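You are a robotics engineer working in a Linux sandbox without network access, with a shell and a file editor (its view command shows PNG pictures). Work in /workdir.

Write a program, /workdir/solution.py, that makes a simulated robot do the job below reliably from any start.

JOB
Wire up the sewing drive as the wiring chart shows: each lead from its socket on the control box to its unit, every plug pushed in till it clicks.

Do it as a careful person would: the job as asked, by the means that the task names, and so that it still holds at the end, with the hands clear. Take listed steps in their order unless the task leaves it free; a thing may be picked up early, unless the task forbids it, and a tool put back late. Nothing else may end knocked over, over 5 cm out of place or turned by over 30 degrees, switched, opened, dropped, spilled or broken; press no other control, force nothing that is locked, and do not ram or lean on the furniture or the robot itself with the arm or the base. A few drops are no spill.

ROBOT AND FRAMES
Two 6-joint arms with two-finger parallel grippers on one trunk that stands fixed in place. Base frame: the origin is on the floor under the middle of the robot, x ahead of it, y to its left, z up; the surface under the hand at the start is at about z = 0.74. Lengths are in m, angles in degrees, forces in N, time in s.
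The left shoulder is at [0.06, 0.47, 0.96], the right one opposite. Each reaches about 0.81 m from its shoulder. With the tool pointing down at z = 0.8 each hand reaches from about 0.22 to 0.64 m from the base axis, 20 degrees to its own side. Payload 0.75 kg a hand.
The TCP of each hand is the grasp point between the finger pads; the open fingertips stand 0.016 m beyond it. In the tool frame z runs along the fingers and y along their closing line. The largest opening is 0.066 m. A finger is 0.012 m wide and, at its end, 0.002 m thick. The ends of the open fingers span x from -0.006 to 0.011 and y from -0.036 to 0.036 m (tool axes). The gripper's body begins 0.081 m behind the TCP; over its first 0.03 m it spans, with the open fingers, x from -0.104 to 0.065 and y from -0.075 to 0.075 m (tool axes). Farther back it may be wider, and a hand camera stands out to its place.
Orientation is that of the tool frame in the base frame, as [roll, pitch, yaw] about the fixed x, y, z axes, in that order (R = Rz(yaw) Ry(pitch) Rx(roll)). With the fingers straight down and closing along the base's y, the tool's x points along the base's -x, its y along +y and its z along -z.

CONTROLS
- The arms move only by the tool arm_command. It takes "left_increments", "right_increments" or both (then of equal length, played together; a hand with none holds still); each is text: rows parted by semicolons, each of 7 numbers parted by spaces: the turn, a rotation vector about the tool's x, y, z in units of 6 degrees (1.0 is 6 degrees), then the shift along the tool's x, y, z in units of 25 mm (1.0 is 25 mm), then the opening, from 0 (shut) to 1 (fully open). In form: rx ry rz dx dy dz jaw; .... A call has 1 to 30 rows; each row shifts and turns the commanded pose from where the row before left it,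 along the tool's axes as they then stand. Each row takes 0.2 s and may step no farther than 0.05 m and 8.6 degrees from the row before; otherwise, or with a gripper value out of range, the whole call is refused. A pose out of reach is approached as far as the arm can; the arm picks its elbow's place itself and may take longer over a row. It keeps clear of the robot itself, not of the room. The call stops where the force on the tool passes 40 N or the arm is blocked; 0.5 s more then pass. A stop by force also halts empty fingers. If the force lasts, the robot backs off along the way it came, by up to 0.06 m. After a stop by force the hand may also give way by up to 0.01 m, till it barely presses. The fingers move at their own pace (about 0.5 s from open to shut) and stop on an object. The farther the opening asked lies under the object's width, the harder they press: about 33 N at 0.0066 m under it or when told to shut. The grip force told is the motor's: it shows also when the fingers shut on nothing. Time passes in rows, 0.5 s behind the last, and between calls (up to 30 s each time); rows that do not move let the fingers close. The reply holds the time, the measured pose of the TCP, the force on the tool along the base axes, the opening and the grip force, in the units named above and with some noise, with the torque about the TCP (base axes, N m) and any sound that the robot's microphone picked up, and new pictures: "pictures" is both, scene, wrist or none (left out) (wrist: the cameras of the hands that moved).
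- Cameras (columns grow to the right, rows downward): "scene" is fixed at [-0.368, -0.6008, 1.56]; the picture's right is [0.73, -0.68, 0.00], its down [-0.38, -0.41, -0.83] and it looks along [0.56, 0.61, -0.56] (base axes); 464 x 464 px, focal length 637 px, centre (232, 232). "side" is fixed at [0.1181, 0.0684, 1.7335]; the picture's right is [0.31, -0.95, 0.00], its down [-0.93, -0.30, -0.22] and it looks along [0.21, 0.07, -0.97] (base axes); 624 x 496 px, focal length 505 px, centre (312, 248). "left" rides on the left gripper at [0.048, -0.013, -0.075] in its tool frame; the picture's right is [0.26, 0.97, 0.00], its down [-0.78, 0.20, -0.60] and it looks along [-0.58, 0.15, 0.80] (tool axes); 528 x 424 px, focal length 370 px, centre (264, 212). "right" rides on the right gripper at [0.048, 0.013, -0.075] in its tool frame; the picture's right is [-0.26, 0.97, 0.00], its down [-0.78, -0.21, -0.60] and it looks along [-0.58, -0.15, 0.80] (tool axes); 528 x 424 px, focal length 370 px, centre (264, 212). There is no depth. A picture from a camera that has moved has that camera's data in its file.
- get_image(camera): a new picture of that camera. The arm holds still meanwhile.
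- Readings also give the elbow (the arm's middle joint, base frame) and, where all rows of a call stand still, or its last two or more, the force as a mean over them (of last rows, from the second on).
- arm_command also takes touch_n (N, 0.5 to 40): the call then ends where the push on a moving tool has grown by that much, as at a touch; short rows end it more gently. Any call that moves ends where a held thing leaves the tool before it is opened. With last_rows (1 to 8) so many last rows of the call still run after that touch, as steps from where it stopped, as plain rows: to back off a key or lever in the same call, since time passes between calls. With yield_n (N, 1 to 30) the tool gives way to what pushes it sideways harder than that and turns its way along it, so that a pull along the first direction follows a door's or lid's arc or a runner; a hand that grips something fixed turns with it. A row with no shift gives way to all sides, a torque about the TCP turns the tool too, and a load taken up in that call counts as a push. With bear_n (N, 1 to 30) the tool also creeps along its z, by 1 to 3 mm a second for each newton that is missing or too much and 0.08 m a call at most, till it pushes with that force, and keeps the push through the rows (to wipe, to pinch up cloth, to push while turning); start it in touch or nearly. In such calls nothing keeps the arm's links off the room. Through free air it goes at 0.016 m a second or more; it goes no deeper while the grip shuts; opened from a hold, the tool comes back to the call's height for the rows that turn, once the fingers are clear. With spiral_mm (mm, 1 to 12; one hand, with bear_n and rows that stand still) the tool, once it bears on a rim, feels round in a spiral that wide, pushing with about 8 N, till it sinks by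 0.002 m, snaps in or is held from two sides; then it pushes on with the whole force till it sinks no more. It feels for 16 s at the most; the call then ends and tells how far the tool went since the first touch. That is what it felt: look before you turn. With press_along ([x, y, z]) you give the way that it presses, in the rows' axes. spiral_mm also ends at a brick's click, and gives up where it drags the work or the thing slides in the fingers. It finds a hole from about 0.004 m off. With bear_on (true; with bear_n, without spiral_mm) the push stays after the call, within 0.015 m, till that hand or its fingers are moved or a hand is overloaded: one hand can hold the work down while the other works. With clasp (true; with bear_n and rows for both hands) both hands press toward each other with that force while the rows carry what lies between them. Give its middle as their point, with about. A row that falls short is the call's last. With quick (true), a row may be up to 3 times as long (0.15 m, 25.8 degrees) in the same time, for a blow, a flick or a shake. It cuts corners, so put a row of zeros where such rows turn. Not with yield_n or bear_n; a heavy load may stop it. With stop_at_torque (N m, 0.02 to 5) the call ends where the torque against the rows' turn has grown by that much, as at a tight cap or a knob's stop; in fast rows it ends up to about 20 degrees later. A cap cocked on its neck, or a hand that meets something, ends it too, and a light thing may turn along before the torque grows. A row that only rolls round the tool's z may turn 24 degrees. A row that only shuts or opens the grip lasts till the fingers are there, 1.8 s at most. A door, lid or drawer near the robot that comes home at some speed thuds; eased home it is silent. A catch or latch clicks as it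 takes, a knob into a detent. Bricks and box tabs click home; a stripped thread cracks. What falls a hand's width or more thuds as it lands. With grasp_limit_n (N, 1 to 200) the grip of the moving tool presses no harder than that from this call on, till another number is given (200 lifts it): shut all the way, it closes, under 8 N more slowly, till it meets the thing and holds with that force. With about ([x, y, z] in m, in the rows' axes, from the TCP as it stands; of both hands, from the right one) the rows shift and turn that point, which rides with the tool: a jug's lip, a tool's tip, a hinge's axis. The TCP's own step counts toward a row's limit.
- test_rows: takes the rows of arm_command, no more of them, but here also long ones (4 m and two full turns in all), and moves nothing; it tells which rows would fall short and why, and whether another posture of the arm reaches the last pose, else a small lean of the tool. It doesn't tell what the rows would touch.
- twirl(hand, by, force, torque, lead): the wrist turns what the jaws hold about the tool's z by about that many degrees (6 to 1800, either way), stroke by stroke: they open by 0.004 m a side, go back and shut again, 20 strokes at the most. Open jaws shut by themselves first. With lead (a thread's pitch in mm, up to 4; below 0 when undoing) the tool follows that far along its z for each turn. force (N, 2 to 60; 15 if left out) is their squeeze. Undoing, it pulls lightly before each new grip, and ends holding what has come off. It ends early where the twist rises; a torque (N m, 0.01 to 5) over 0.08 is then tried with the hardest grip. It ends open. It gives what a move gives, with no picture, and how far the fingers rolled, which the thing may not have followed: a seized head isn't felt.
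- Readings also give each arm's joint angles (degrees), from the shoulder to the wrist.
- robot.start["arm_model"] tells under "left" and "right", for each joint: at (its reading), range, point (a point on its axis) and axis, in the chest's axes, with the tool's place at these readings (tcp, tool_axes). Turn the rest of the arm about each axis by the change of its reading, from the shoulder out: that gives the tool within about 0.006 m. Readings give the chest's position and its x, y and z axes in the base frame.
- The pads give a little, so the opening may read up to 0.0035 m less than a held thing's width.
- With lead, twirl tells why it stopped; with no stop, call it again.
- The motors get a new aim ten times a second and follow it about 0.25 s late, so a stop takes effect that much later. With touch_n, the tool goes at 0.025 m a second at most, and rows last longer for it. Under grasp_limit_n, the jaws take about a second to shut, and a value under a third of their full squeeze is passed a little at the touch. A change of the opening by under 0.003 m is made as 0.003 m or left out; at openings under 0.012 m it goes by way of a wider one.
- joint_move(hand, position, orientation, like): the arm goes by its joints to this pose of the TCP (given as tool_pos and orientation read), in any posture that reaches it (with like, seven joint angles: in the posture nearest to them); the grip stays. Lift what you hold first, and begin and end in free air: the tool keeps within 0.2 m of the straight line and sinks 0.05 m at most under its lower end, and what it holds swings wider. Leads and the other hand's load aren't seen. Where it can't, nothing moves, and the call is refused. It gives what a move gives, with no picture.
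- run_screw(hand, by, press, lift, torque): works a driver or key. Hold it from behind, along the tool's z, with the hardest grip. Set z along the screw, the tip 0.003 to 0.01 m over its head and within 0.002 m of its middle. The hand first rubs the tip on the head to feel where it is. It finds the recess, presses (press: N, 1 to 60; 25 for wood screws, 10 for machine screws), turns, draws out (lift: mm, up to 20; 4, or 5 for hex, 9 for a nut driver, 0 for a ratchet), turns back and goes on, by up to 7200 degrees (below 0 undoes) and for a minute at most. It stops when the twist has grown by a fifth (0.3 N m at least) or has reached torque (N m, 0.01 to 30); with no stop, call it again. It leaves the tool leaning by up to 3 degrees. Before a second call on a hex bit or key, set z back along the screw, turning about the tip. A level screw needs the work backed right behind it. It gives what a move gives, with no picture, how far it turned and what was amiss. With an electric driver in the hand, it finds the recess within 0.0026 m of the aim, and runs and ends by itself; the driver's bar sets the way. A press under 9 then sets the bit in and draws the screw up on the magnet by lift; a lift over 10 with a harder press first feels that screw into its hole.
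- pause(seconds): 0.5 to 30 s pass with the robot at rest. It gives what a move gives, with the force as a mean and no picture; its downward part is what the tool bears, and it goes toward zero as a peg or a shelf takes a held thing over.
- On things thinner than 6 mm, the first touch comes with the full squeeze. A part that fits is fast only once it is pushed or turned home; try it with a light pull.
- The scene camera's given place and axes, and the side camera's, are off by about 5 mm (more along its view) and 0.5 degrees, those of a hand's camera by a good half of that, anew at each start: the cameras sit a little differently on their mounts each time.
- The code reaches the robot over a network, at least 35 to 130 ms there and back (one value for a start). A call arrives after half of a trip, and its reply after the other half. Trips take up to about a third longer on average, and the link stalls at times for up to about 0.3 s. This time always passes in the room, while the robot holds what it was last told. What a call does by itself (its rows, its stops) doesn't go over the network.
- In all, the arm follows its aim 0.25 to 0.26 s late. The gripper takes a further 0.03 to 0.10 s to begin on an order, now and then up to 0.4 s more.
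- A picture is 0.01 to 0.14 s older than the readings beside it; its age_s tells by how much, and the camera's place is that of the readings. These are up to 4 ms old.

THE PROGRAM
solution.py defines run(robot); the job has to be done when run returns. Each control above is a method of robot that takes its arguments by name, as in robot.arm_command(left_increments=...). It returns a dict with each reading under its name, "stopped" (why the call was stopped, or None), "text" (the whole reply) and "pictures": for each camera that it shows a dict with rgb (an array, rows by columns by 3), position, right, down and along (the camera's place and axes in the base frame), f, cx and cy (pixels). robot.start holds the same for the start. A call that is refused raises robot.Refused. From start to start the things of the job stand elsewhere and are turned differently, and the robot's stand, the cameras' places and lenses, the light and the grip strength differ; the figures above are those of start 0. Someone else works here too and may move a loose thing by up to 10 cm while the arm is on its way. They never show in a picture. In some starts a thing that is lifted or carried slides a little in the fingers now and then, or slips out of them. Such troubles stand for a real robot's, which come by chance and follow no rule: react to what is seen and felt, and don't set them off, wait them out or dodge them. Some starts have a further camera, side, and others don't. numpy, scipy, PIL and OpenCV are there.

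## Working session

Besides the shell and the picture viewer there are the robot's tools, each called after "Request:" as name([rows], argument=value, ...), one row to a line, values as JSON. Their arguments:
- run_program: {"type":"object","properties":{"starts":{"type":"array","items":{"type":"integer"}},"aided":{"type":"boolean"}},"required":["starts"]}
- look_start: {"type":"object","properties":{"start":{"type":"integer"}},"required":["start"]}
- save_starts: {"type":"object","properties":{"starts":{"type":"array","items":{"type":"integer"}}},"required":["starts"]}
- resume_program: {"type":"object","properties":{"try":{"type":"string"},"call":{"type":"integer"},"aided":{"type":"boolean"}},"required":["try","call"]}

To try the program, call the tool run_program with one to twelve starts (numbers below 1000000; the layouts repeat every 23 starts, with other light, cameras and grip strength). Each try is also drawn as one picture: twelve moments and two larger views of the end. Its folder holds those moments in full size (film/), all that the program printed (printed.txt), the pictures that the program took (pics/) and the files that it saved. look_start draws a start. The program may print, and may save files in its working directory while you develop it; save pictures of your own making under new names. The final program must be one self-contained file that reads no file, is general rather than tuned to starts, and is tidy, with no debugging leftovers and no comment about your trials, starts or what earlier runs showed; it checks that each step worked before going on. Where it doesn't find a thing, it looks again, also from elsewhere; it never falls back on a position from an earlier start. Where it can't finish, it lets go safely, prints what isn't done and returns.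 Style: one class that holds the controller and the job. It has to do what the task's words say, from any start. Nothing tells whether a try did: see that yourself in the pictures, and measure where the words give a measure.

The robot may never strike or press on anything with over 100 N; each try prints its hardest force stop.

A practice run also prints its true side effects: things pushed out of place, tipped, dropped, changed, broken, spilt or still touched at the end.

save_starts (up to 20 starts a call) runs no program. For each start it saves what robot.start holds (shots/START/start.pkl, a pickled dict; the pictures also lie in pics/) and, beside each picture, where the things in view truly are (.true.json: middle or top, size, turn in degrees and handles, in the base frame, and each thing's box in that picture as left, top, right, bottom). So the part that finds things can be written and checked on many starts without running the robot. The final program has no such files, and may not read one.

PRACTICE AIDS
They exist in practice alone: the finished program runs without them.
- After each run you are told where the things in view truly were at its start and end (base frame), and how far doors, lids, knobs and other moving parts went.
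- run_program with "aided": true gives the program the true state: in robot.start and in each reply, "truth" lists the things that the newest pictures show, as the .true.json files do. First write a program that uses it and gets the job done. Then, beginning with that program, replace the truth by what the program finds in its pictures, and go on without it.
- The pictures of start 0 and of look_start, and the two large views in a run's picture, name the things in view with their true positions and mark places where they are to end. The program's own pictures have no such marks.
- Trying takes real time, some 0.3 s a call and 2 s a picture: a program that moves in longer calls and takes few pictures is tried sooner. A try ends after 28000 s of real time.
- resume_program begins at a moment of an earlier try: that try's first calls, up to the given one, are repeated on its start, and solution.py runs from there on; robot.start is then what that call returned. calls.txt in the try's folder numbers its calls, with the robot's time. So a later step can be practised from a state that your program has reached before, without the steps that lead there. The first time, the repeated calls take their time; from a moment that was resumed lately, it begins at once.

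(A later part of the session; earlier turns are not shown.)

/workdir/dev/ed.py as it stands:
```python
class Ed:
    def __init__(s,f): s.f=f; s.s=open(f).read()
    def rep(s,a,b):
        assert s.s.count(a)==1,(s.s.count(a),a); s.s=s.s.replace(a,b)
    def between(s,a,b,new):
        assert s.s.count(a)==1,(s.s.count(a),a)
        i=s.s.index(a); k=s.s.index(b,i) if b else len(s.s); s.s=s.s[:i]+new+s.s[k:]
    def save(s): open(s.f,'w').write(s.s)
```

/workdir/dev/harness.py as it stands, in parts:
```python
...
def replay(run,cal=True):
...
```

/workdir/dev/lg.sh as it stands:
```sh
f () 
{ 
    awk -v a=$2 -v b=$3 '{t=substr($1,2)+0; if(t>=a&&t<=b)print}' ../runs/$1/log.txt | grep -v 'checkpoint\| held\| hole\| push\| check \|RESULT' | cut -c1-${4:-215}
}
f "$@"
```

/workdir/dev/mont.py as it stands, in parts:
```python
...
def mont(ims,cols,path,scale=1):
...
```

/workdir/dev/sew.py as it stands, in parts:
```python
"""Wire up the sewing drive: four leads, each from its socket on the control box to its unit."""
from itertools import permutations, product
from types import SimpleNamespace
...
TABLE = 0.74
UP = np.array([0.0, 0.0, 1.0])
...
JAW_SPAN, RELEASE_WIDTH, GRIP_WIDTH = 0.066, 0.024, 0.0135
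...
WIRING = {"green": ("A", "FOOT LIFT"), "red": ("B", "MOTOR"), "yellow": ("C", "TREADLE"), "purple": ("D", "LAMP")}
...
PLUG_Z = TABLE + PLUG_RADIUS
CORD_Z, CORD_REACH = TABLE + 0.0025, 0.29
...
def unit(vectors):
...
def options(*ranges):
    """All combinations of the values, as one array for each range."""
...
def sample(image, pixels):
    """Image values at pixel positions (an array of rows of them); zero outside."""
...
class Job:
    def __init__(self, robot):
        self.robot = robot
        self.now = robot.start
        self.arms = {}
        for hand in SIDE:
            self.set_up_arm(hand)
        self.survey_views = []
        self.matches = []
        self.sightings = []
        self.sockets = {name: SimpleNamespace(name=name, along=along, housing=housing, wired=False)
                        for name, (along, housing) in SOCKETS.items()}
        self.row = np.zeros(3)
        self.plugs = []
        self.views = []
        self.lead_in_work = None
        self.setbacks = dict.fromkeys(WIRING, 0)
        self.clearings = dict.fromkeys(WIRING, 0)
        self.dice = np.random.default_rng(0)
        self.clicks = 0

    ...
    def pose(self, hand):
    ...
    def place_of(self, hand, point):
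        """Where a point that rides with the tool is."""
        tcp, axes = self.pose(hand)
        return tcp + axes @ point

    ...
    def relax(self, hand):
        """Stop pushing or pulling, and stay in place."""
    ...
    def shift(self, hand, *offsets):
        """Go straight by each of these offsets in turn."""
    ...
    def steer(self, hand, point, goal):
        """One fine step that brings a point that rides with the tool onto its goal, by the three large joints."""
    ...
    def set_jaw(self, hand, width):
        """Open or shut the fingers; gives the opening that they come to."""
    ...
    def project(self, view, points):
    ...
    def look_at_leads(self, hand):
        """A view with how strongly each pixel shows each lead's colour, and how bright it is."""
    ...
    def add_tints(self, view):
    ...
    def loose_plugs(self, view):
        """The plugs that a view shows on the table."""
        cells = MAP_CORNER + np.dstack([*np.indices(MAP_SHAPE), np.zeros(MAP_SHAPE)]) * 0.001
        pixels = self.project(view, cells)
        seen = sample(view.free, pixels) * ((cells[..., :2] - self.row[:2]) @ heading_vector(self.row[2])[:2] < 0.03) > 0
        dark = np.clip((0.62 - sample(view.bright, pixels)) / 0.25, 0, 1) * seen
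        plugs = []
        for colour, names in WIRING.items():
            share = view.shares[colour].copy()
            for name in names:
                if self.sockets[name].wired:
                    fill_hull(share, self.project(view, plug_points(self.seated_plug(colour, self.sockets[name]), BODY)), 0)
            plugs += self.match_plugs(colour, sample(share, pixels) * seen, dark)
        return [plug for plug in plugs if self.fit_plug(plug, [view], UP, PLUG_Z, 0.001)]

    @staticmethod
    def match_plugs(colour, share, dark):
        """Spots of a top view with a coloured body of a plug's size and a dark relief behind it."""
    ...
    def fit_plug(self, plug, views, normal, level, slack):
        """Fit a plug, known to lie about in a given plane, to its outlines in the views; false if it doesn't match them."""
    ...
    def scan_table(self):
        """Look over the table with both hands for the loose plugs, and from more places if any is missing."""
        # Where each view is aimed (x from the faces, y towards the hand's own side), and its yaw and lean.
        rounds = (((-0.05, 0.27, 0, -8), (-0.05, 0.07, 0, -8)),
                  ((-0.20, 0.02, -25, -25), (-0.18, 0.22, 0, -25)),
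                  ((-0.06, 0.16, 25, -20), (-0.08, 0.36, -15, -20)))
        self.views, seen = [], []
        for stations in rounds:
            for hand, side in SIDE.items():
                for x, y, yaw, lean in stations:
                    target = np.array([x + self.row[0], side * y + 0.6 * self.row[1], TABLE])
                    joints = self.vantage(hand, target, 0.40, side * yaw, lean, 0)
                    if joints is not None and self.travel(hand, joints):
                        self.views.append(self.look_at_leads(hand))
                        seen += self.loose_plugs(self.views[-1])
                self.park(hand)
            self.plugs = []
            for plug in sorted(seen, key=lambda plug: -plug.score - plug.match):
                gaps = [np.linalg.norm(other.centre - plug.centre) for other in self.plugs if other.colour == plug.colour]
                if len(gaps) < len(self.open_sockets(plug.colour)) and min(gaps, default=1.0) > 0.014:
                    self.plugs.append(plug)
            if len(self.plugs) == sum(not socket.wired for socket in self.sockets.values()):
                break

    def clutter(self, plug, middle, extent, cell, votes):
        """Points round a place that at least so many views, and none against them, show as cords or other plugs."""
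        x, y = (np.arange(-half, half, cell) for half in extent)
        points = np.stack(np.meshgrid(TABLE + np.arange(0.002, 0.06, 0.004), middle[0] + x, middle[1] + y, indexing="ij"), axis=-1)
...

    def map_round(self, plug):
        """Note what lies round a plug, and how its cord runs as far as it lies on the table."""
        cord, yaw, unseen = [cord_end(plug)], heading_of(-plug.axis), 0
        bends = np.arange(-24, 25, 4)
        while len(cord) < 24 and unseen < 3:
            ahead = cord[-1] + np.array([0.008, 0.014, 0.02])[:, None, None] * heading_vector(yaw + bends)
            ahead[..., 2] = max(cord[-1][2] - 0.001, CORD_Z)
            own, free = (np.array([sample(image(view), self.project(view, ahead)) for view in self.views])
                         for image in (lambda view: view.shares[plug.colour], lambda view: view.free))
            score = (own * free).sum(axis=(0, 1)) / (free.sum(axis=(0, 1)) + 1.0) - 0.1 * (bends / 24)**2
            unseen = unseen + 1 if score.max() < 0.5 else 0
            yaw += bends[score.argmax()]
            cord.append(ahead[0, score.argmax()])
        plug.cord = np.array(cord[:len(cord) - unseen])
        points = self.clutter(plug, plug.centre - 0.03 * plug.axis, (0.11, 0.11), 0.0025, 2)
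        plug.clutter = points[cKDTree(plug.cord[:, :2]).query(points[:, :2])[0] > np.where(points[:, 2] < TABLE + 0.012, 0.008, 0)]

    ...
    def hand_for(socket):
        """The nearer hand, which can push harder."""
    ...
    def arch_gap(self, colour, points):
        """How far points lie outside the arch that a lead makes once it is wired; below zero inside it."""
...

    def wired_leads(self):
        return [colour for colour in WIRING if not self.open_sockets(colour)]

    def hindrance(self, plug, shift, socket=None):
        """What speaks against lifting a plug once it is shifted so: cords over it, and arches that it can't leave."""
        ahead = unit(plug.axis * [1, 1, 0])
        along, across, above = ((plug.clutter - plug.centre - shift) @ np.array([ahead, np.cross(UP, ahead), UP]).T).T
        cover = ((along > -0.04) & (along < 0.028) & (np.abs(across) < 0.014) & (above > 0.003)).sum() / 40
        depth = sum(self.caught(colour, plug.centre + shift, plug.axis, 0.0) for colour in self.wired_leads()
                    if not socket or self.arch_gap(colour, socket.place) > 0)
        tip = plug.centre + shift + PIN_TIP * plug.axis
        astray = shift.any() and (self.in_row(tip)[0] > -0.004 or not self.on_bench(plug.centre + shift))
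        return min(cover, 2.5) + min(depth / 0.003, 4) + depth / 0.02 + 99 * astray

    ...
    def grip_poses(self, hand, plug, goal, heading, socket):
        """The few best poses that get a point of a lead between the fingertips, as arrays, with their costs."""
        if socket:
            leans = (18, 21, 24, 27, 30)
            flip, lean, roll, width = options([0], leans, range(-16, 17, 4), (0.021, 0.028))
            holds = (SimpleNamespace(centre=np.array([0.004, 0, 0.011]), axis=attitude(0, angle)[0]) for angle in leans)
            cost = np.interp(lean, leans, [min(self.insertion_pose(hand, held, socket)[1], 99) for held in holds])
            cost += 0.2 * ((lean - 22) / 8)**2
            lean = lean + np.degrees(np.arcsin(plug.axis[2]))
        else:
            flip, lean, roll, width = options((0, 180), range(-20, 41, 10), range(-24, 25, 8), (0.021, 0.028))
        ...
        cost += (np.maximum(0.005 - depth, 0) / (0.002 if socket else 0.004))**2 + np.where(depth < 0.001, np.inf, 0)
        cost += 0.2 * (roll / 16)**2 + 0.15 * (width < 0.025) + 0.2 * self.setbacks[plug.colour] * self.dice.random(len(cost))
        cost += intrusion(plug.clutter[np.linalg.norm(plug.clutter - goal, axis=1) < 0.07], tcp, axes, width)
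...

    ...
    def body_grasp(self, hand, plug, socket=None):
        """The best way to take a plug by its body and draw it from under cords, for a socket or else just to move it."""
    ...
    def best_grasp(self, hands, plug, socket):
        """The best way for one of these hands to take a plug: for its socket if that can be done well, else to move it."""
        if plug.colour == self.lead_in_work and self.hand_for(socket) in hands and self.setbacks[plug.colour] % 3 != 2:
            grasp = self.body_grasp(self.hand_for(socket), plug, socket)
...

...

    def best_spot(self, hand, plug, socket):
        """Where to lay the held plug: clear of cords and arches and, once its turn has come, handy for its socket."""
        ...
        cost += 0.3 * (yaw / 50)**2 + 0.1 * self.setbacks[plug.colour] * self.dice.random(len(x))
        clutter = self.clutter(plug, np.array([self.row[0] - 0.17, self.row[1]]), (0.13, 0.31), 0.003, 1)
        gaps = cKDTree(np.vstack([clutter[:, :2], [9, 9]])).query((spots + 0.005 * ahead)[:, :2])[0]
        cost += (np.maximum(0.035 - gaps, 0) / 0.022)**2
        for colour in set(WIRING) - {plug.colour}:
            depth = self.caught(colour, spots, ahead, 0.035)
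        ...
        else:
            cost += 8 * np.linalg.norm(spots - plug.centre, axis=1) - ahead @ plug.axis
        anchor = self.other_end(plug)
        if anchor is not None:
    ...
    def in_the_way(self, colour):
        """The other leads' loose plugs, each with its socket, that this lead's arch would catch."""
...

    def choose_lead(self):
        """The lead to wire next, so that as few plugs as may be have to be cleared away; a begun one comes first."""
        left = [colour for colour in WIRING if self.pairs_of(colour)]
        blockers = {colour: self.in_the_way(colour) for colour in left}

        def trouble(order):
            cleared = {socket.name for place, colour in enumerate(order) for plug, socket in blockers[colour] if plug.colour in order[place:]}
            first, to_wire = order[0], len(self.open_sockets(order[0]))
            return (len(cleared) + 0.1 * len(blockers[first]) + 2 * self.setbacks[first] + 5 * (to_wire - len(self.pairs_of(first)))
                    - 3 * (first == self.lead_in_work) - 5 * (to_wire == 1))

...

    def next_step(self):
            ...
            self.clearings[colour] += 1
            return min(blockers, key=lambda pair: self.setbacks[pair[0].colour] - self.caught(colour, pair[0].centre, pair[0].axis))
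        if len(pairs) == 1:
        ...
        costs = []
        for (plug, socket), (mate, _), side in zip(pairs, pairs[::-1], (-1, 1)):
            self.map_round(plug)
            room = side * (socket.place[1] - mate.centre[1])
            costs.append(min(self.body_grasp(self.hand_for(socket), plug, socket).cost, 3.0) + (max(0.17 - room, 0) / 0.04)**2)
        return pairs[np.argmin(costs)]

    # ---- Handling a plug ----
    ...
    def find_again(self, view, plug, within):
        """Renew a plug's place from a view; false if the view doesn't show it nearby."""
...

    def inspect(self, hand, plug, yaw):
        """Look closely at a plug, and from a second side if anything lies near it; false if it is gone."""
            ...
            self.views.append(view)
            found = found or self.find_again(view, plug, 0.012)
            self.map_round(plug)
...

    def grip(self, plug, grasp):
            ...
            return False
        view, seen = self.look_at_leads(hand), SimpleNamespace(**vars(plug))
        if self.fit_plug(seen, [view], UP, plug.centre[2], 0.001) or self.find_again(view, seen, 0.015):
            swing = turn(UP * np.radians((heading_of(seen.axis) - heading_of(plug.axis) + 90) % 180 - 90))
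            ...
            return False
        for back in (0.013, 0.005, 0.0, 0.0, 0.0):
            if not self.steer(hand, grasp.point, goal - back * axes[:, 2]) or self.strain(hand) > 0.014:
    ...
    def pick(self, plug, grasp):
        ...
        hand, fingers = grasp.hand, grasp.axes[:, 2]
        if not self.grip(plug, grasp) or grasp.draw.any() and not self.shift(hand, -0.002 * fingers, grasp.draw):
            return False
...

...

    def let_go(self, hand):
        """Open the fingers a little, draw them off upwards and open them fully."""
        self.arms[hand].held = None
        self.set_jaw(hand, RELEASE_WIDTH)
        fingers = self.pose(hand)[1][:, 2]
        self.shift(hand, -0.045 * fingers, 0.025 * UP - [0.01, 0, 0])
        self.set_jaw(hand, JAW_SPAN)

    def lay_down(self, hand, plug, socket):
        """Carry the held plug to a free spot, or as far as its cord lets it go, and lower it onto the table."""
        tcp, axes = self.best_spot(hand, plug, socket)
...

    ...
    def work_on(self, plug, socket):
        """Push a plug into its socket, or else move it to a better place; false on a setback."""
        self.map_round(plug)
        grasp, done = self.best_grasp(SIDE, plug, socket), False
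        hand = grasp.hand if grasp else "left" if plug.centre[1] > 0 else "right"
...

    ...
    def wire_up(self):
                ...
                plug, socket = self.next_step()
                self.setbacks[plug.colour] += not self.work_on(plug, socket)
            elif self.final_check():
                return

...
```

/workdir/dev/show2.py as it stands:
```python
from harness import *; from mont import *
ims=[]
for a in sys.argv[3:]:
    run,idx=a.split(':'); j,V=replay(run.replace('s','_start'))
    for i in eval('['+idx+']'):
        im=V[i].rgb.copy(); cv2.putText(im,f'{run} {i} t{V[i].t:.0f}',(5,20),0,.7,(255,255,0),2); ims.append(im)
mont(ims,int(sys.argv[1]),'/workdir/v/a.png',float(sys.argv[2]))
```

View /workdir/v/a.png

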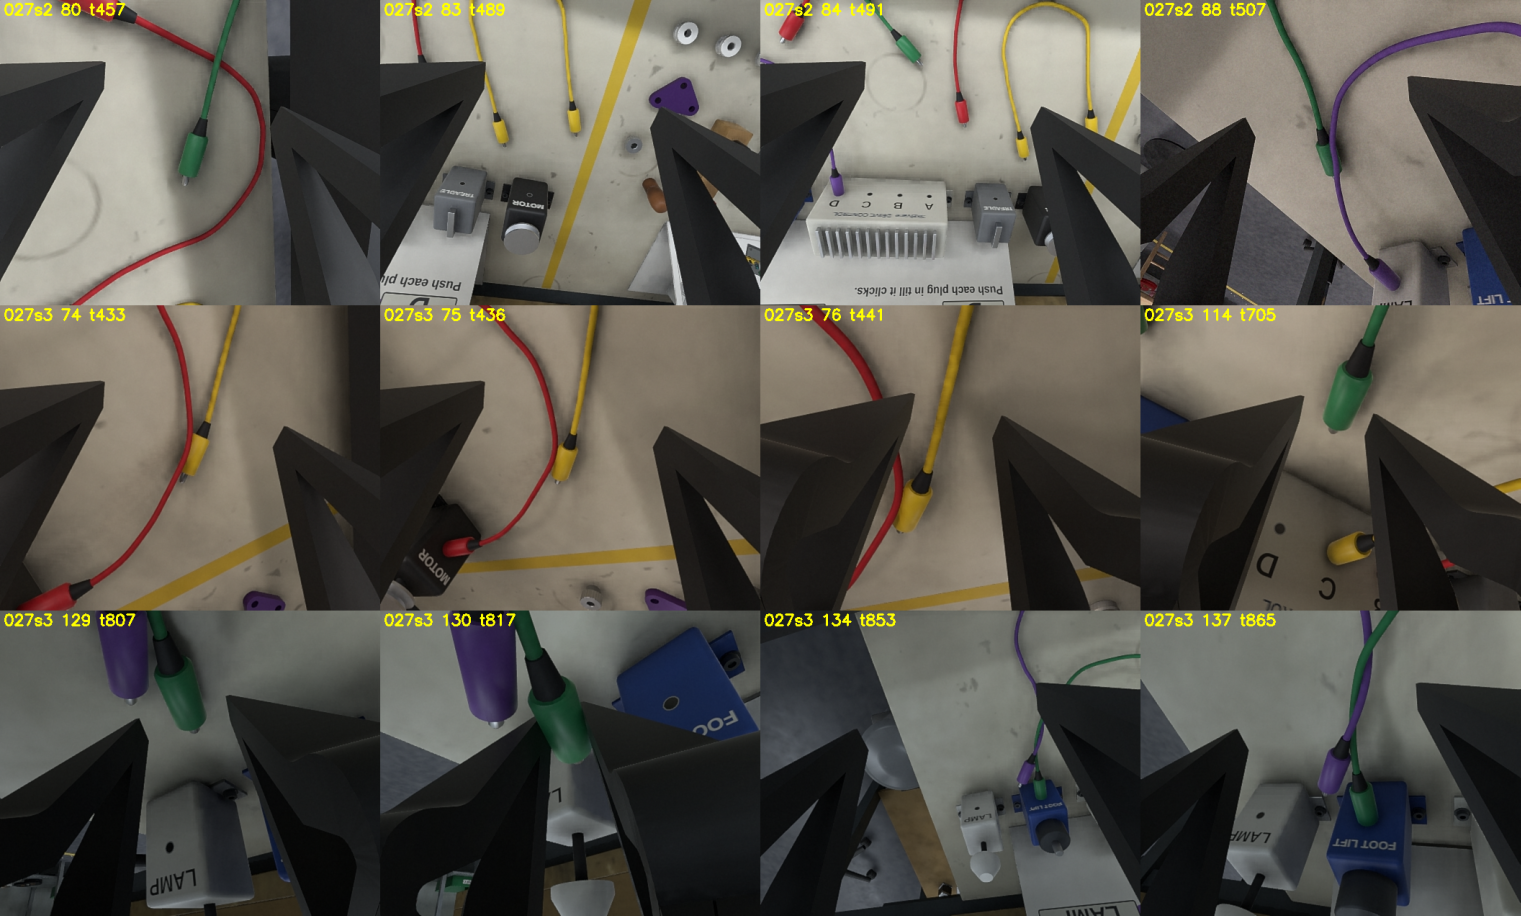

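```bash
cd /workdir/dev; python3 - <<'E'
from ed import Ed
e=Ed('sew.py')
# A
e.between("    def let_go(","    def lay_down(",'''    def let_go(self, hand):
        """Open the fingers step by step as they draw off, so that the plug can't stay wedged between them."""
        self.arms[hand].held = None
        fingers = self.pose(hand)[1][:, 2]
        for width, offsets in ((RELEASE_WIDTH, [-0.01 * fingers]), (0.042, [-0.035 * fingers, 0.025 * UP - [0.01, 0, 0]])):
            self.set_jaw(hand, width)
            self.shift(hand, *offsets)
        self.set_jaw(hand, JAW_SPAN)

''')
# B
e.between("        for back in (0.013, 0.005, 0.0, 0.0, 0.0):","        tcp, axes = self.pose(hand)\n        width","""        for back in (0.013, 0.008, 0.004, 0.0, 0.0, 0.0):
            if not self.steer(hand, grasp.point, goal - back * axes[:, 2]) or self.now[hand + "_contact_force"][2] > 9:
                break
            if np.linalg.norm(self.place_of(hand, grasp.point) - goal) < 0.0018:
                break
        self.relax(hand)
        if self.place_of(hand, grasp.point)[2] > goal[2] + 0.003:
            return False
""")
e.rep("self.shift(hand, -0.002 * fingers, grasp.draw)","self.shift(hand, 0.003 * UP, grasp.draw)")
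e.rep("""        view, seen = self.look_at_leads(hand), SimpleNamespace(**vars(plug))
        if self.fit_plug(seen, [view], UP, plug.centre[2], 0.001) or""","""        view, seen, normal = self.look_at_leads(hand), SimpleNamespace(**vars(plug)), unit(UP - plug.axis[2] * plug.axis)
        if self.fit_plug(seen, [view], normal, plug.centre @ normal, 0.001) or""")
# C
e.rep("""            plugs += self.match_plugs(colour, sample(share, pixels) * seen, dark)
        return""","""            plugs += self.match_plugs(colour, sample(share, pixels) * seen, dark)
        for plug in plugs:
            plug.view = view
        return""")
e.rep("    def inspect(",'''    def find_aloft(self, view, plug):
        """Renew the place of a plug that hangs above the table, along the line of sight on which it was found."""
        sight = plug.view.eye - plug.centre
        centres = plug.centre + np.arange(0.0, 0.07, 0.002)[:, None] * sight / sight[2]
        pixels = self.project(view, centres[:, None] + np.linspace(-0.009, 0.012, 4)[:, None] * plug.axis)
        score = np.convolve(sample(view.shares[plug.colour] * view.free, pixels).mean(axis=1), np.ones(5) / 5, "same")
        seen = SimpleNamespace(colour=plug.colour, centre=centres[score.argmax()], axis=plug.axis)
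        if score.max() < 0.5 or not any(self.fit_plug(seen, [plug.view, view], UP, seen.centre[2], 0.02) for _ in range(2)):
            return False
        plug.centre, plug.axis = seen.centre, seen.axis
        return plug.centre[2] > PLUG_Z - 0.002

    def inspect(''')
e.rep("found = found or self.find_again(view, plug, 0.012)","found = found or self.find_again(view, plug, 0.006) or self.find_aloft(view, plug) or self.find_again(view, plug, 0.02)")
e.rep("""                    if not socket or self.arch_gap(colour, socket.place) > 0)
""","""                    if plug.centre[2] < TABLE + 0.02 and (not socket or self.arch_gap(colour, socket.place) > 0))
""")
# D
e.rep("housing=housing, wired=False)","housing=housing, wired=False, setbacks=0)")
e.rep("                self.setbacks[plug.colour] += not self.work_on(plug, socket)\n","                socket.setbacks += not self.work_on(plug, socket)\n")
e.rep("        self.setbacks = dict.fromkeys(WIRING, 0)\n","")
e.rep("    def wired_leads(",'''    def setbacks(self, colour):
        return sum(self.sockets[name].setbacks for name in WIRING[colour])

    def wired_leads(''')
e.s=e.s.replace("self.setbacks[plug.colour] % 3","socket.setbacks % 3").replace("self.setbacks[plug.colour]","self.setbacks(plug.colour)").replace("self.setbacks[first]","self.setbacks(first)").replace("self.setbacks[pair[0].colour]","pair[1].setbacks")
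e.rep("""            self.map_round(plug)
            room = side * (socket.place[1] - mate.centre[1])
            costs.append(min(self.body_grasp(self.hand_for(socket), plug, socket).cost, 3.0) + (max(0.17 - room, 0) / 0.04)**2)
""","""            room = side * (socket.place[1] - mate.centre[1])
            costs.append(min(self.body_grasp(self.hand_for(socket), plug, socket).cost, 3.0) + (max(0.17 - room, 0) / 0.04)**2
                         + socket.setbacks**2)
""")
e.rep("        self.map_round(plug)\n        grasp, done","        grasp, done")
e.rep("""for socket in self.sockets.values()):
                break

    def clutter""","""for socket in self.sockets.values()):
                break
        for plug in self.plugs:
            self.map_round(plug)

    def clutter""")
# E
e.between("        clutter = self.clutter(plug, np.array([self.row[0] - 0.17","        for colour in set(WIRING)","""        foreign = cKDTree(self.foreign_cords(plug.colour))
        cost += (np.maximum(0.035 - foreign.query((spots + 0.005 * ahead)[:, :2])[0], 0) / 0.022)**2
""")
e.rep("""            cost += 8 * np.linalg.norm(spots - plug.centre, axis=1) - ahead @ plug.axis
""","""            # A plug that is only cleared away goes straight back, so that its cord comes to lie on no other.
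            cost += np.linalg.norm((spots - plug.centre) * [6, 18, 0], axis=1) - ahead @ plug.axis
            tail = spots[:, None] - np.arange(0.03, 0.11, 0.015)[:, None] * ahead[:, None]
            cost += 1.5 * (foreign.query(tail[..., :2])[0].min(axis=1) < 0.012)
""")
e.rep("    def best_spot(",'''    def foreign_cords(self, colour):
        """Places (x, y) on the table over which the other leads run."""
        places = [[9.0, 9.0, 0.0]]
        for plug in self.plugs:
            if plug.colour != colour:
                places += [*plug.cord, *(plug.centre + np.arange(-0.02, 0.03, 0.01)[:, None] * plug.axis)]
        spots = options(self.row[0] - np.arange(0.0, 0.3, 0.003), self.row[1] + np.arange(-0.31, 0.31, 0.003), [CORD_Z]).T
        others = self.mean_share(spots.reshape(100, -1, 3), set(WIRING) - {colour}).ravel()
        return np.vstack([places, spots[others > 0.4]])[:, :2]

    def best_spot(''')
e.rep("    def map_round(",'''    def mean_share(self, points, colours):
        """How strongly the views that see these points (an array of rows of them) show any of these colours there."""
        total, count = 0.0, 0.3
        for view in self.views:
            pixels = self.project(view, points)
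            seen = sample(view.free, pixels)
            total, count = total + seen * sum(sample(view.shares[colour], pixels) for colour in colours), count + seen
        return total / count

    def map_round(''')
e.between("            own, free = (np.array","            unseen = unseen","""            score = self.mean_share(ahead, [plug.colour]).mean(axis=0) - 0.1 * (bends / 24)**2
""")
e.rep("if score.max() < 0.5 else 0","if score.max() < 0.4 else 0")
# F
e.rep("    def choose_lead(",'''    def lies_under(self, colour, other):
        """How clearly another lead's colour breaks this lead's cord."""
        cords = [np.linspace(plug.cord[:-1], plug.cord[1:], 8) for plug in self.plugs if plug.colour == colour and len(plug.cord) > 1]
        return max(((self.mean_share(cord, [other]) - self.mean_share(cord, [colour])).max() for cord in cords), default=-1.0)

    def choose_lead(''')
e.rep("""        blockers = {colour: self.in_the_way(colour) for colour in left}
""","""        blockers = {colour: self.in_the_way(colour) for colour in left}
        under = {pair for pair in permutations(left, 2) if self.lies_under(*pair) > 0.1}
""")
e.rep("""            return (len(cleared) + 0.1""","""            return (len(cleared) + 1.5 * len(under & set(combinations(order, 2))) + 0.1""")
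e.rep("import permutations","import combinations, permutations")
e.save()
E
cat > t.py <<'E'
from harness import *; from mont import *
ims=[]
for run,a in (('027_start1',21),('027_start2',21),('027_start3',21),('027_start4',21),('027_start3',109),('027_start2',35)):
    j,V=replay(run); j.views=V[a:a+4]; S=[]
    for v in j.views: j.add_tints(v); S+=j.loose_plugs(v)
    for p in sorted(S,key=lambda p:-p.score-p.match):
        if all(q.colour!=p.colour or np.linalg.norm(q.centre-p.centre)>.014 for q in j.plugs): j.plugs.append(p)
    for p in j.plugs: j.map_round(p)
    print(run,[len(p.cord) for p in j.plugs],{a[0]+'<'+b[0]:round(float(u),2) for a,b in permutations(WIRING,2) if (u:=j.lies_under(a,b))>-.2},j.choose_lead())
    X,Y=np.meshgrid(j.row[0]-np.arange(0,320)*.001,j.row[1]+.33-np.arange(660)*.001,indexing='ij'); P=np.dstack([X,Y,np.full(X.shape,CORD_Z)])
    T=C=0
    for v in j.views: px=j.project(v,P); f=sample(v.free,px)[...,None]*1.; T=T+f*sample(v.rgb,px); C=C+f
    im=(T/np.maximum(C,1)).astype(np.uint8)
    for p in j.plugs:
        for q in p.cord: cv2.circle(im,(int((j.row[1]+.33-q[1])*1e3),int((j.row[0]-q[0])*1e3)),1,(255,255,255),-1)
    ims.append(im)
mont(ims,2,'/workdir/v/a.png',1)
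j,V=replay('027_start3'); j.views=V[132:140]
for v in j.views: j.add_tints(v)
for k in j.sockets.values(): k.wired=k.name not in('D','LAMP')
for a in j.views[:4]:
    for p in j.loose_plugs(a):
        if p.centre[1]<-.1:
            for v in j.views[4:]: q=NS(**vars(p)); print(p.centre,j.find_aloft(v,q),q.centre,q.axis)
E
python3 t.py
```

```text
027_start1 [24, 24, 3, 24, 24, 24, 24, 24] {'p<g': -0.17, 'p<r': -0.17, 'p<y': -0.17} red
027_start2 [15, 24, 10, 24, 24, 24, 24, 24] {'p<g': 0.0, 'p<r': 0.84, 'p<y': 0.0} red
027_start3 [21, 24, 24, 24, 24, 24, 24] {'p<g': 0.77, 'p<r': 0.0, 'p<y': 0.0} red
027_start4 [15, 8, 18, 24, 13, 24, 10, 11] {'p<g': 0.0, 'p<r': 0.77, 'p<y': 0.0} yellow
027_start3 [23, 11, 24, 24, 24, 24, 24, 24] {'g<r': 0.0, 'g<y': 0.0, 'g<p': 0.77, 'r<g': 0.0, 'r<y': 0.91, 'r<p': 0.0, 'p<g': 0.77, 'p<r': 0.0, 'p<y': 0.0} yellow
027_start2 [15, 11, 24, 24, 24, 24, 24, 24] {'p<g': 0.64, 'p<r': 0.86, 'p<y': 0.0} red
[ 0.422  -0.166   0.7476] True [ 0.4034 -0.1696  0.7798] [ 0.867  -0.4971  0.0353]
[ 0.422  -0.166   0.7476] True [ 0.4018 -0.1708  0.7819] [ 0.8763 -0.4815 -0.0171]
[ 0.422  -0.166   0.7476] True [ 0.402  -0.1708  0.7815] [ 0.8762 -0.4819  0.0076]
[ 0.422  -0.166   0.7476] True [ 0.3981 -0.172   0.7882] [ 0.8874 -0.4523 -0.0892]
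[ 0.4235 -0.1886  0.7476] True [ 0.4026 -0.1701  0.7821] [ 0.8735 -0.4869 -0.0009]
[ 0.4235 -0.1886  0.7476] True [ 0.4035 -0.1717  0.7798] [ 0.873  -0.4876  0.0071]
[ 0.4235 -0.1886  0.7476] True [ 0.4043 -0.1728  0.7775] [ 0.8744 -0.4851  0.0136]
[ 0.4235 -0.1886  0.7476] True [ 0.4044 -0.172   0.7792] [ 0.8721 -0.4889  0.0186]
[ 0.4287 -0.1915  0.7475] True [ 0.4063 -0.1723  0.7824] [-0.8834  0.4379  0.1668]
[ 0.4287 -0.1915  0.7475] True [ 0.4104 -0.1756  0.7792] [-0.8378  0.4764  0.2667]
[ 0.4287 -0.1915  0.7475] True [ 0.4083 -0.1744  0.7806] [-0.8026  0.5013  0.3233]
[ 0.4287 -0.1915  0.7475] True [ 0.4093 -0.1746  0.7789] [-0.8809  0.4287  0.2004]
```

View /workdir/v/a.png

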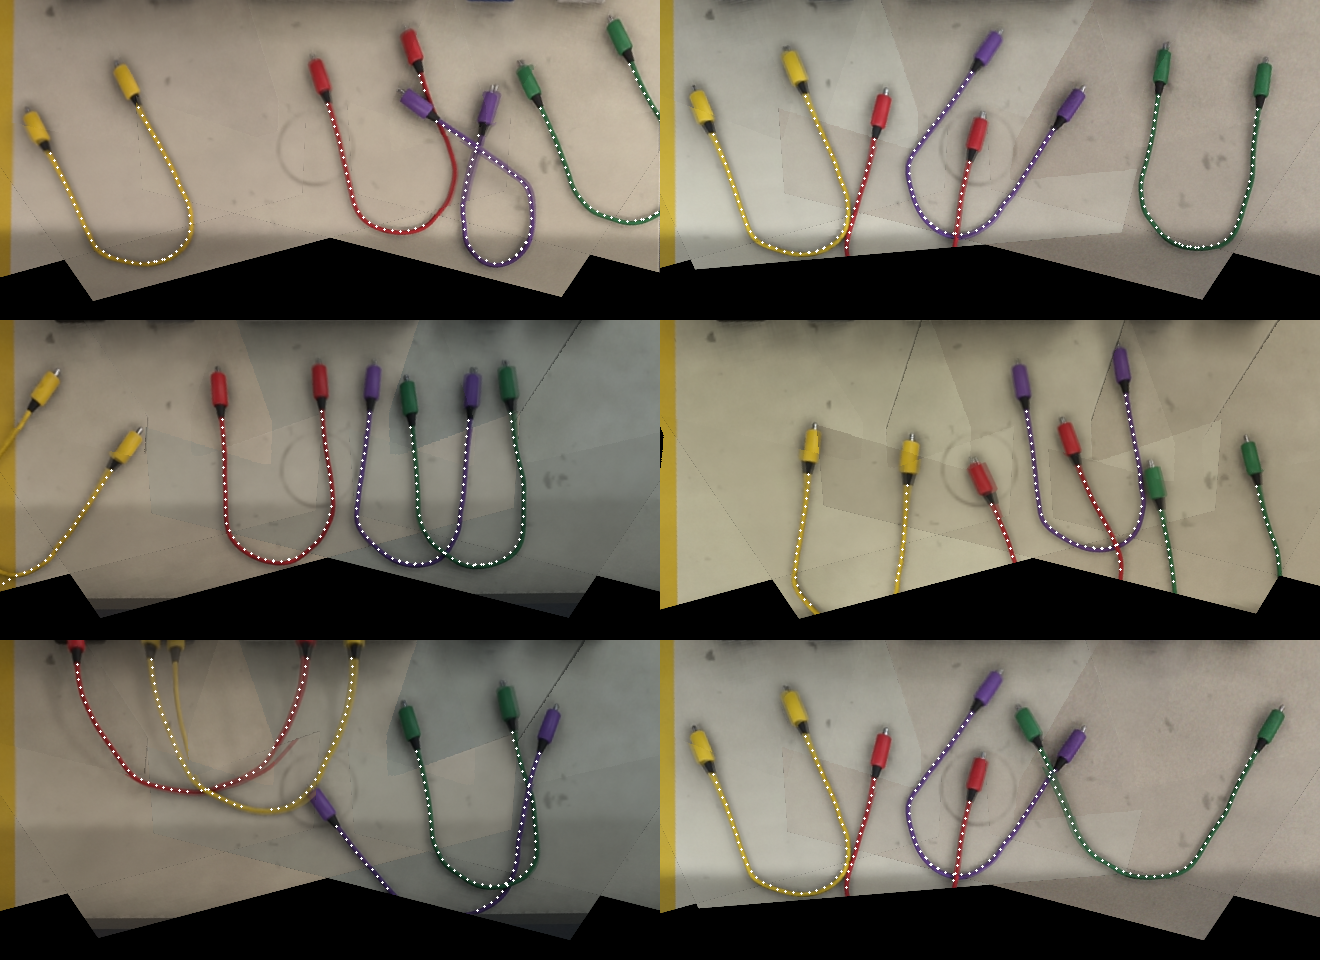

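```bash
cd /workdir/dev; python3 - <<'E'
from ed import Ed
e=Ed('sew.py')
e.rep("unseen < 3:","unseen < 5:")
e.between("        seen = SimpleNamespace(colour=plug.colour, centre=centres[score.argmax()]","    def inspect(","""        guesses = [SimpleNamespace(colour=plug.colour, centre=centres[score.argmax()], axis=way * plug.axis) for way in (1, -1)]
        for guess in guesses * 2:
            self.fit_plug(guess, [plug.view, view], UP, guess.centre[2], 0.02)
        seen = max(guesses, key=lambda guess: guess.match)
        if seen.match < 0.55 or seen.centre[2] < PLUG_Z - 0.002:
            return False
        plug.centre, plug.axis = seen.centre, seen.axis
        return True

""")
e.save()
E
python3 t.py | cut -c1-150
```

```text
027_start1 [24, 24, 24, 24, 24, 24, 24, 24] {'r<g': 0.0, 'r<y': 0.0, 'r<p': 0.4, 'p<g': -0.17, 'p<r': -0.17, 'p<y': -0.17} yellow
027_start2 [15, 24, 10, 24, 24, 24, 24, 24] {'p<g': 0.0, 'p<r': 0.84, 'p<y': 0.0} red
027_start3 [21, 24, 24, 24, 24, 24, 24] {'p<g': 0.77, 'p<r': 0.0, 'p<y': 0.0} red
027_start4 [15, 8, 18, 24, 13, 24, 10, 11] {'p<g': 0.0, 'p<r': 0.77, 'p<y': 0.0} yellow
027_start3 [23, 11, 24, 24, 24, 24, 24, 24] {'g<r': 0.0, 'g<y': 0.0, 'g<p': 0.77, 'r<g': 0.0, 'r<y': 0.91, 'r<p': 0.0, 'p<g': 0.77, 'p<r': 0.0, 'p<y':
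027_start2 [15, 11, 24, 24, 24, 24, 24, 24] {'p<g': 0.64, 'p<r': 0.86, 'p<y': 0.0} red
[ 0.422  -0.166   0.7476] True [ 0.4034 -0.1696  0.7799] [ 0.8669 -0.4972  0.0353]
[ 0.422  -0.166   0.7476] True [ 0.4018 -0.1708  0.7818] [ 0.8756 -0.4829 -0.0152]
[ 0.422  -0.166   0.7476] True [ 0.402  -0.1708  0.7815] [ 0.8762 -0.482   0.0066]
[ 0.422  -0.166   0.7476] True [ 0.4    -0.1719  0.7855] [ 0.8844 -0.4627 -0.0615]
[ 0.4235 -0.1886  0.7476] True [ 0.4026 -0.1701  0.7821] [ 0.8734 -0.4869 -0.0028]
[ 0.4235 -0.1886  0.7476] True [ 0.4037 -0.1718  0.7794] [ 0.8728 -0.4878  0.0176]
[ 0.4235 -0.1886  0.7476] True [ 0.4042 -0.1727  0.7776] [ 0.8744 -0.4851  0.0127]
[ 0.4235 -0.1886  0.7476] True [ 0.4044 -0.172   0.7792] [ 0.8721 -0.489   0.019 ]
[ 0.4287 -0.1915  0.7475] True [ 0.4026 -0.1701  0.7821] [ 0.8734 -0.4871 -0.0012]
[ 0.4287 -0.1915  0.7475] True [ 0.4038 -0.1719  0.7793] [ 0.8728 -0.4877  0.0173]
[ 0.4287 -0.1915  0.7475] True [ 0.4042 -0.1727  0.7776] [ 0.8743 -0.4853  0.0123]
[ 0.4287 -0.1915  0.7475] True [ 0.4044 -0.172   0.7792] [ 0.8721 -0.489   0.0188]
```

Request:
run_program(starts=[2,3,5,6,7,8])

```text
start 2: the program ran to its end; ended at 1677 s after 1348 calls; force stops 2, the hardest at 43 N; side effects: none; picture: runs/028_start2/film.png
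truly, at the start (base frame, m): red lead middle [0.268, 0.039, 0.744]; red plug middle [0.384, 0.06, 0.747], turned -104.0 degrees; red plug middle [0.361, -0.035, 0.747], turned -106.0 degrees; yellow lead middle [0.307, 0.15, 0.743]; yellow plug middle [0.389, 0.237, 0.747], turned -68.0 degrees; yellow plug middle [0.427, 0.145, 0.747], turned -68.0 degrees; green lead middle [0.313, -0.256, 0.743]; green plug middle [0.427, -0.222, 0.747], turned -98.0 degrees; green plug middle [0.413, -0.321, 0.747], turned -98.0 degrees; purple lead middle [0.328, -0.025, 0.743]; purple plug middle [0.445, -0.046, 0.747], turned -125.0 degrees; purple plug middle [0.388, -0.128, 0.747], turned -125.0 degrees; keeper nut middle [0.404, 0.327, 0.749], turned -90.0 degrees; guide roller middle [0.254, 0.337, 0.747], turned -90.0 degrees; keeper plate middle [0.325, 0.363, 0.744], turned -90.0 degrees; wiring chart middle [0.675, -0.059, 0.873], turned -88.0 degrees
truly, at the end (base frame, m): red lead middle [0.417, 0.044, 0.771]; red plug middle [0.482, 0.199, 0.782], turned -86.0 degrees; red plug middle [0.481, -0.03, 0.782], turned -87.0 degrees; yellow lead middle [0.383, 0.012, 0.765]; yellow plug middle [0.482, 0.109, 0.782], turned -88.0 degrees; green lead middle [0.399, -0.117, 0.763]; green plug middle [0.483, -0.21, 0.781], turned -90.0 degrees; purple lead middle [0.422, -0.154, 0.775]; purple plug middle [0.482, -0.114, 0.782], turned -86.0 degrees; purple plug middle [0.482, -0.299, 0.782], turned -94.0 degrees; black lock pin middle [0.365, 0.453, 0.771], turned -90.0 degrees; guide roller middle [0.254, 0.337, 0.747], turned -90.0 degrees; guide roller middle [0.254, 0.395, 0.747], turned -90.0 degrees; keeper plate middle [0.325, 0.363, 0.744], turned -90.0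 degrees; green stop pin middle [0.409, 0.453, 0.78], turned -90.0 degrees; guide roller middle [0.254, 0.453, 0.747], turned -90.0 degrees

start 3: the program ran to its end; ended at 2263 s after 1852 calls; force stops 1, the hardest at 43 N; side effects: none; picture: runs/028_start3/film.png
truly, at the start (base frame, m): red lead middle [0.272, 0.054, 0.743]; red plug middle [0.376, 0.11, 0.747], turned -86.0 degrees; red plug middle [0.383, 0.011, 0.747], turned -86.0 degrees; yellow lead middle [0.264, 0.309, 0.743]; yellow plug middle [0.381, 0.286, 0.747], turned -126.0 degrees; yellow plug middle [0.322, 0.205, 0.747], turned -126.0 degrees; green lead middle [0.265, -0.141, 0.744]; green plug middle [0.365, -0.077, 0.747], turned -83.0 degrees; green plug middle [0.379, -0.176, 0.747], turned -82.0 degrees; purple lead middle [0.269, -0.08, 0.743]; purple plug middle [0.381, -0.041, 0.747], turned -96.0 degrees; purple plug middle [0.372, -0.14, 0.747], turned -96.0 degrees; wiring chart middle [0.622, -0.003, 0.873], turned -91.0 degrees; keeper nut middle [0.354, 0.377, 0.749], turned -90.0 degrees; keeper plate middle [0.275, 0.413, 0.744], turned -90.0 degrees; arm handle middle [0.419, 0.433, 0.771], turned -90.0 degrees
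truly, at the end (base frame, m): red lead middle [0.338, 0.135, 0.763]; red plug middle [0.432, 0.249, 0.782], turned -87.0 degrees; red plug middle [0.432, 0.022, 0.782], turned -92.0 degrees; yellow lead middle [0.332, 0.07, 0.76]; yellow plug middle [0.433, 0.16, 0.782], turned -90.0 degrees; yellow plug middle [0.432, -0.021, 0.782], turned -90.0 degrees; green lead middle [0.337, -0.04, 0.762]; green plug middle [0.432, 0.062, 0.782], turned -88.0 degrees; green plug middle [0.43, -0.159, 0.782], turned -93.0 degrees; purple lead middle [0.303, -0.123, 0.753]; purple plug middle [0.433, -0.063, 0.781], turned -89.0 degrees; purple plug middle [0.357, -0.258, 0.747], turned -139.0 degrees; keeper nut middle [0.354, 0.377, 0.749], turned -90.0 degrees; keeper plate middle [0.275, 0.413, 0.744], turned -90.0 degrees; black lock pin middle [0.315, 0.503, 0.771], turned -90.0 degrees; green stop pin middle [0.359, 0.503, 0.78], turned -90.0 degrees
Not done: the purple lead is not plugged into LAMP.

start 5: the program ran to its end; ended at 1088 s after 903 calls; force stops 0; side effects: none; picture: runs/028_start5/film.png
truly, at the start (base frame, m): red lead middle [0.338, -0.029, 0.743]; red plug middle [0.437, 0.036, 0.747], turned -81.0 degrees; red plug middle [0.452, -0.062, 0.747], turned -81.0 degrees; yellow lead middle [0.34, 0.192, 0.743]; yellow plug middle [0.453, 0.231, 0.747], turned -96.0 degrees; yellow plug middle [0.443, 0.131, 0.747], turned -96.0 degrees; green lead middle [0.249, -0.194, 0.743]; green plug middle [0.369, -0.19, 0.747], turned -113.0 degrees; green plug middle [0.33, -0.282, 0.747], turned -113.0 degrees; purple lead middle [0.266, -0.065, 0.744]; purple plug middle [0.376, -0.018, 0.747], turned -90.0 degrees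; purple plug middle [0.373, -0.116, 0.747], turned -91.0 degrees; wiring chart middle [0.673, -0.106, 0.873], turned -91.0 degrees; guide roller middle [0.254, 0.387, 0.747], turned -90.0 degrees; keeper nut middle [0.404, 0.377, 0.749], turned -90.0 degrees
truly, at the end (base frame, m): red lead middle [0.389, 0.137, 0.764]; red plug middle [0.482, 0.25, 0.782], turned -89.0 degrees; red plug middle [0.482, 0.022, 0.782], turned -92.0 degrees; yellow lead middle [0.382, 0.07, 0.759]; yellow plug middle [0.483, 0.16, 0.782], turned -90.0 degrees; yellow plug middle [0.482, -0.021, 0.782], turned -91.0 degrees; green lead middle [0.388, -0.049, 0.764]; green plug middle [0.483, 0.062, 0.782], turned -88.0 degrees; green plug middle [0.483, -0.16, 0.782], turned -90.0 degrees; purple lead middle [0.383, -0.157, 0.763]; purple plug middle [0.483, -0.063, 0.782], turned -90.0 degrees; purple plug middle [0.482, -0.25, 0.782], turned -90.0 degrees; guide roller middle [0.254, 0.387, 0.747], turned -90.0 degrees; keeper plate middle [0.325, 0.413, 0.744], turned -90.0 degrees; guide roller middle [0.254, 0.445, 0.747], turned -90.0 degrees; keeper nut middle [0.404, 0.377, 0.749], turned -90.0 degrees

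start 6: the program ran to its end; ended at 999 s after 853 calls; force stops 0; side effects: none; picture: runs/028_start6/film.png
truly, at the start (base frame, m): red lead middle [0.31, 0.03, 0.743]; red plug middle [0.425, 0.059, 0.747], turned -100.0 degrees; red plug middle [0.407, -0.039, 0.747], turned -100.0 degrees; yellow lead middle [0.263, 0.19, 0.743]; yellow plug middle [0.38, 0.216, 0.747], turned -102.0 degrees; yellow plug middle [0.359, 0.118, 0.747], turned -102.0 degrees; green lead middle [0.31, -0.166, 0.744]; green plug middle [0.435, -0.132, 0.747], turned -96.0 degrees; green plug middle [0.397, -0.235, 0.747], turned -97.0 degrees; purple lead middle [0.287, -0.155, 0.743]; purple plug middle [0.381, -0.082, 0.747], turned -77.0 degrees; purple plug middle [0.402, -0.174, 0.747], turned -74.0 degrees; guide roller middle [0.254, 0.337, 0.747], turned -90.0 degrees; keeper nut middle [0.404, 0.327, 0.749], turned -90.0 degrees; keeper plate middle [0.325, 0.363, 0.744], turned -90.0 degrees; wiring chart middle [0.673, -0.071, 0.873], turned -90.0 degrees
truly, at the end (base frame, m): red lead middle [0.391, 0.085, 0.76]; red plug middle [0.483, 0.2, 0.782], turned -89.0 degrees; red plug middle [0.482, -0.029, 0.782], turned -90.0 degrees; yellow lead middle [0.382, 0.018, 0.76]; yellow plug middle [0.483, 0.11, 0.782], turned -89.0 degrees; yellow plug middle [0.483, -0.071, 0.782], turned -90.0 degrees; green lead middle [0.388, -0.099, 0.764]; green plug middle [0.483, 0.013, 0.782], turned -89.0 degrees; green plug middle [0.482, -0.21, 0.782], turned -91.0 degrees; purple lead middle [0.382, -0.208, 0.763]; purple plug middle [0.483, -0.113, 0.782], turned -89.0 degrees; purple plug middle [0.482, -0.3, 0.782], turned -90.0 degrees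; black lock pin middle [0.365, 0.453, 0.771], turned -90.0 degrees; guide roller middle [0.254, 0.337, 0.747], turned -90.0 degrees; guide roller middle [0.254, 0.395, 0.747], turned -90.0 degrees; keeper plate middle [0.325, 0.363, 0.744], turned -90.0 degrees

start 7: the program ran to its end; ended at 2699 s after 2087 calls; force stops 0; side effects: none; picture: runs/028_start7/film.png
truly, at the start (base frame, m): red lead middle [0.397, 0.163, 0.743]; red plug middle [0.506, 0.21, 0.747], turned -92.0 degrees; red plug middle [0.503, 0.109, 0.747], turned -91.0 degrees; yellow lead middle [0.378, 0.081, 0.744]; yellow plug middle [0.461, 0.163, 0.747], turned -72.0 degrees; yellow plug middle [0.498, 0.07, 0.747], turned -70.0 degrees; green lead middle [0.287, -0.097, 0.745]; green plug middle [0.403, -0.081, 0.747], turned -109.0 degrees; green plug middle [0.378, -0.174, 0.747], turned -105.0 degrees; purple lead middle [0.322, 0.003, 0.745]; purple plug middle [0.42, 0.062, 0.747], turned -84.0 degrees; purple plug middle [0.439, -0.028, 0.747], turned -82.0 degrees; keeper nut middle [0.454, 0.377, 0.749], turned -90.0 degrees; guide roller middle [0.304, 0.387, 0.747], turned -90.0 degrees; keeper plate middle [0.375, 0.413, 0.744], turned -90.0 degrees; keeper nut middle [0.454, 0.433, 0.749], turned -90.0 degrees
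truly, at the end (base frame, m): red lead middle [0.439, 0.135, 0.765]; red plug middle [0.532, 0.25, 0.783], turned -89.0 degrees; red plug middle [0.533, 0.021, 0.782], turned -90.0 degrees; yellow lead middle [0.432, 0.071, 0.76]; yellow plug middle [0.533, 0.159, 0.782], turned -89.0 degrees; yellow plug middle [0.532, -0.021, 0.782], turned -90.0 degrees; green lead middle [0.385, -0.001, 0.755]; green plug middle [0.532, 0.064, 0.783], turned -92.0 degrees; green plug middle [0.378, -0.167, 0.748], turned -158.0 degrees; purple lead middle [0.431, -0.156, 0.767]; purple plug middle [0.532, -0.064, 0.782], turned -88.0 degrees; purple plug middle [0.533, -0.25, 0.782], turned -91.0 degrees; guide roller middle [0.304, 0.387, 0.747], turned -90.0 degrees; guide roller middle [0.304, 0.445, 0.747], turned -90.0 degrees; keeper plate middle [0.375, 0.413, 0.744], turned -90.0 degrees; guide roller middle [0.304, 0.503, 0.747], turned -90.0 degrees
Not done: the green lead is not plugged into FOOT LIFT.

start 8: the program ran to its end; ended at 1057 s after 899 calls; force stops 0; side effects: none; picture: runs/028_start8/film.png
truly, at the start (base frame, m): red lead middle [0.307, 0.172, 0.743]; red plug middle [0.407, 0.219, 0.747], turned -96.0 degrees; red plug middle [0.423, 0.119, 0.747], turned -93.0 degrees; yellow lead middle [0.257, 0.271, 0.744]; yellow plug middle [0.346, 0.355, 0.747], turned -68.0 degrees; yellow plug middle [0.371, 0.267, 0.748], turned -66.0 degrees; green lead middle [0.256, -0.154, 0.743]; green plug middle [0.333, -0.063, 0.747], turned -65.0 degrees; green plug middle [0.376, -0.153, 0.747], turned -65.0 degrees; purple lead middle [0.28, 0.152, 0.744]; purple plug middle [0.396, 0.153, 0.747], turned -111.0 degrees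; purple plug middle [0.37, 0.081, 0.747], turned -105.0 degrees; keeper nut middle [0.404, 0.477, 0.749], turned -90.0 degrees; arm handle middle [0.469, 0.533, 0.771], turned -90.0 degrees; keeper plate middle [0.325, 0.513, 0.744], turned -90.0 degrees; keeper nut middle [0.404, 0.533, 0.749], turned -90.0 degrees
truly, at the end (base frame, m): red lead middle [0.391, 0.234, 0.759]; red plug middle [0.482, 0.35, 0.782], turned -89.0 degrees; red plug middle [0.483, 0.121, 0.782], turned -90.0 degrees; yellow lead middle [0.382, 0.172, 0.764]; yellow plug middle [0.482, 0.261, 0.783], turned -91.0 degrees; yellow plug middle [0.482, 0.08, 0.782], turned -92.0 degrees; green lead middle [0.388, 0.054, 0.763]; green plug middle [0.483, 0.163, 0.782], turned -89.0 degrees; green plug middle [0.482, -0.06, 0.782], turned -91.0 degrees; purple lead middle [0.386, -0.06, 0.762]; purple plug middle [0.482, 0.037, 0.783], turned -89.0 degrees; purple plug middle [0.483, -0.15, 0.782], turned -91.0 degrees; guide roller middle [0.254, 0.487, 0.747], turned -90.0 degrees; keeper plate middle [0.325, 0.513, 0.744], turned -90.0 degrees; keeper nut middle [0.404, 0.477, 0.749], turned -90.0 degrees; guide roller middle [0.254, 0.545, 0.747], turned -90.0 degrees
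```

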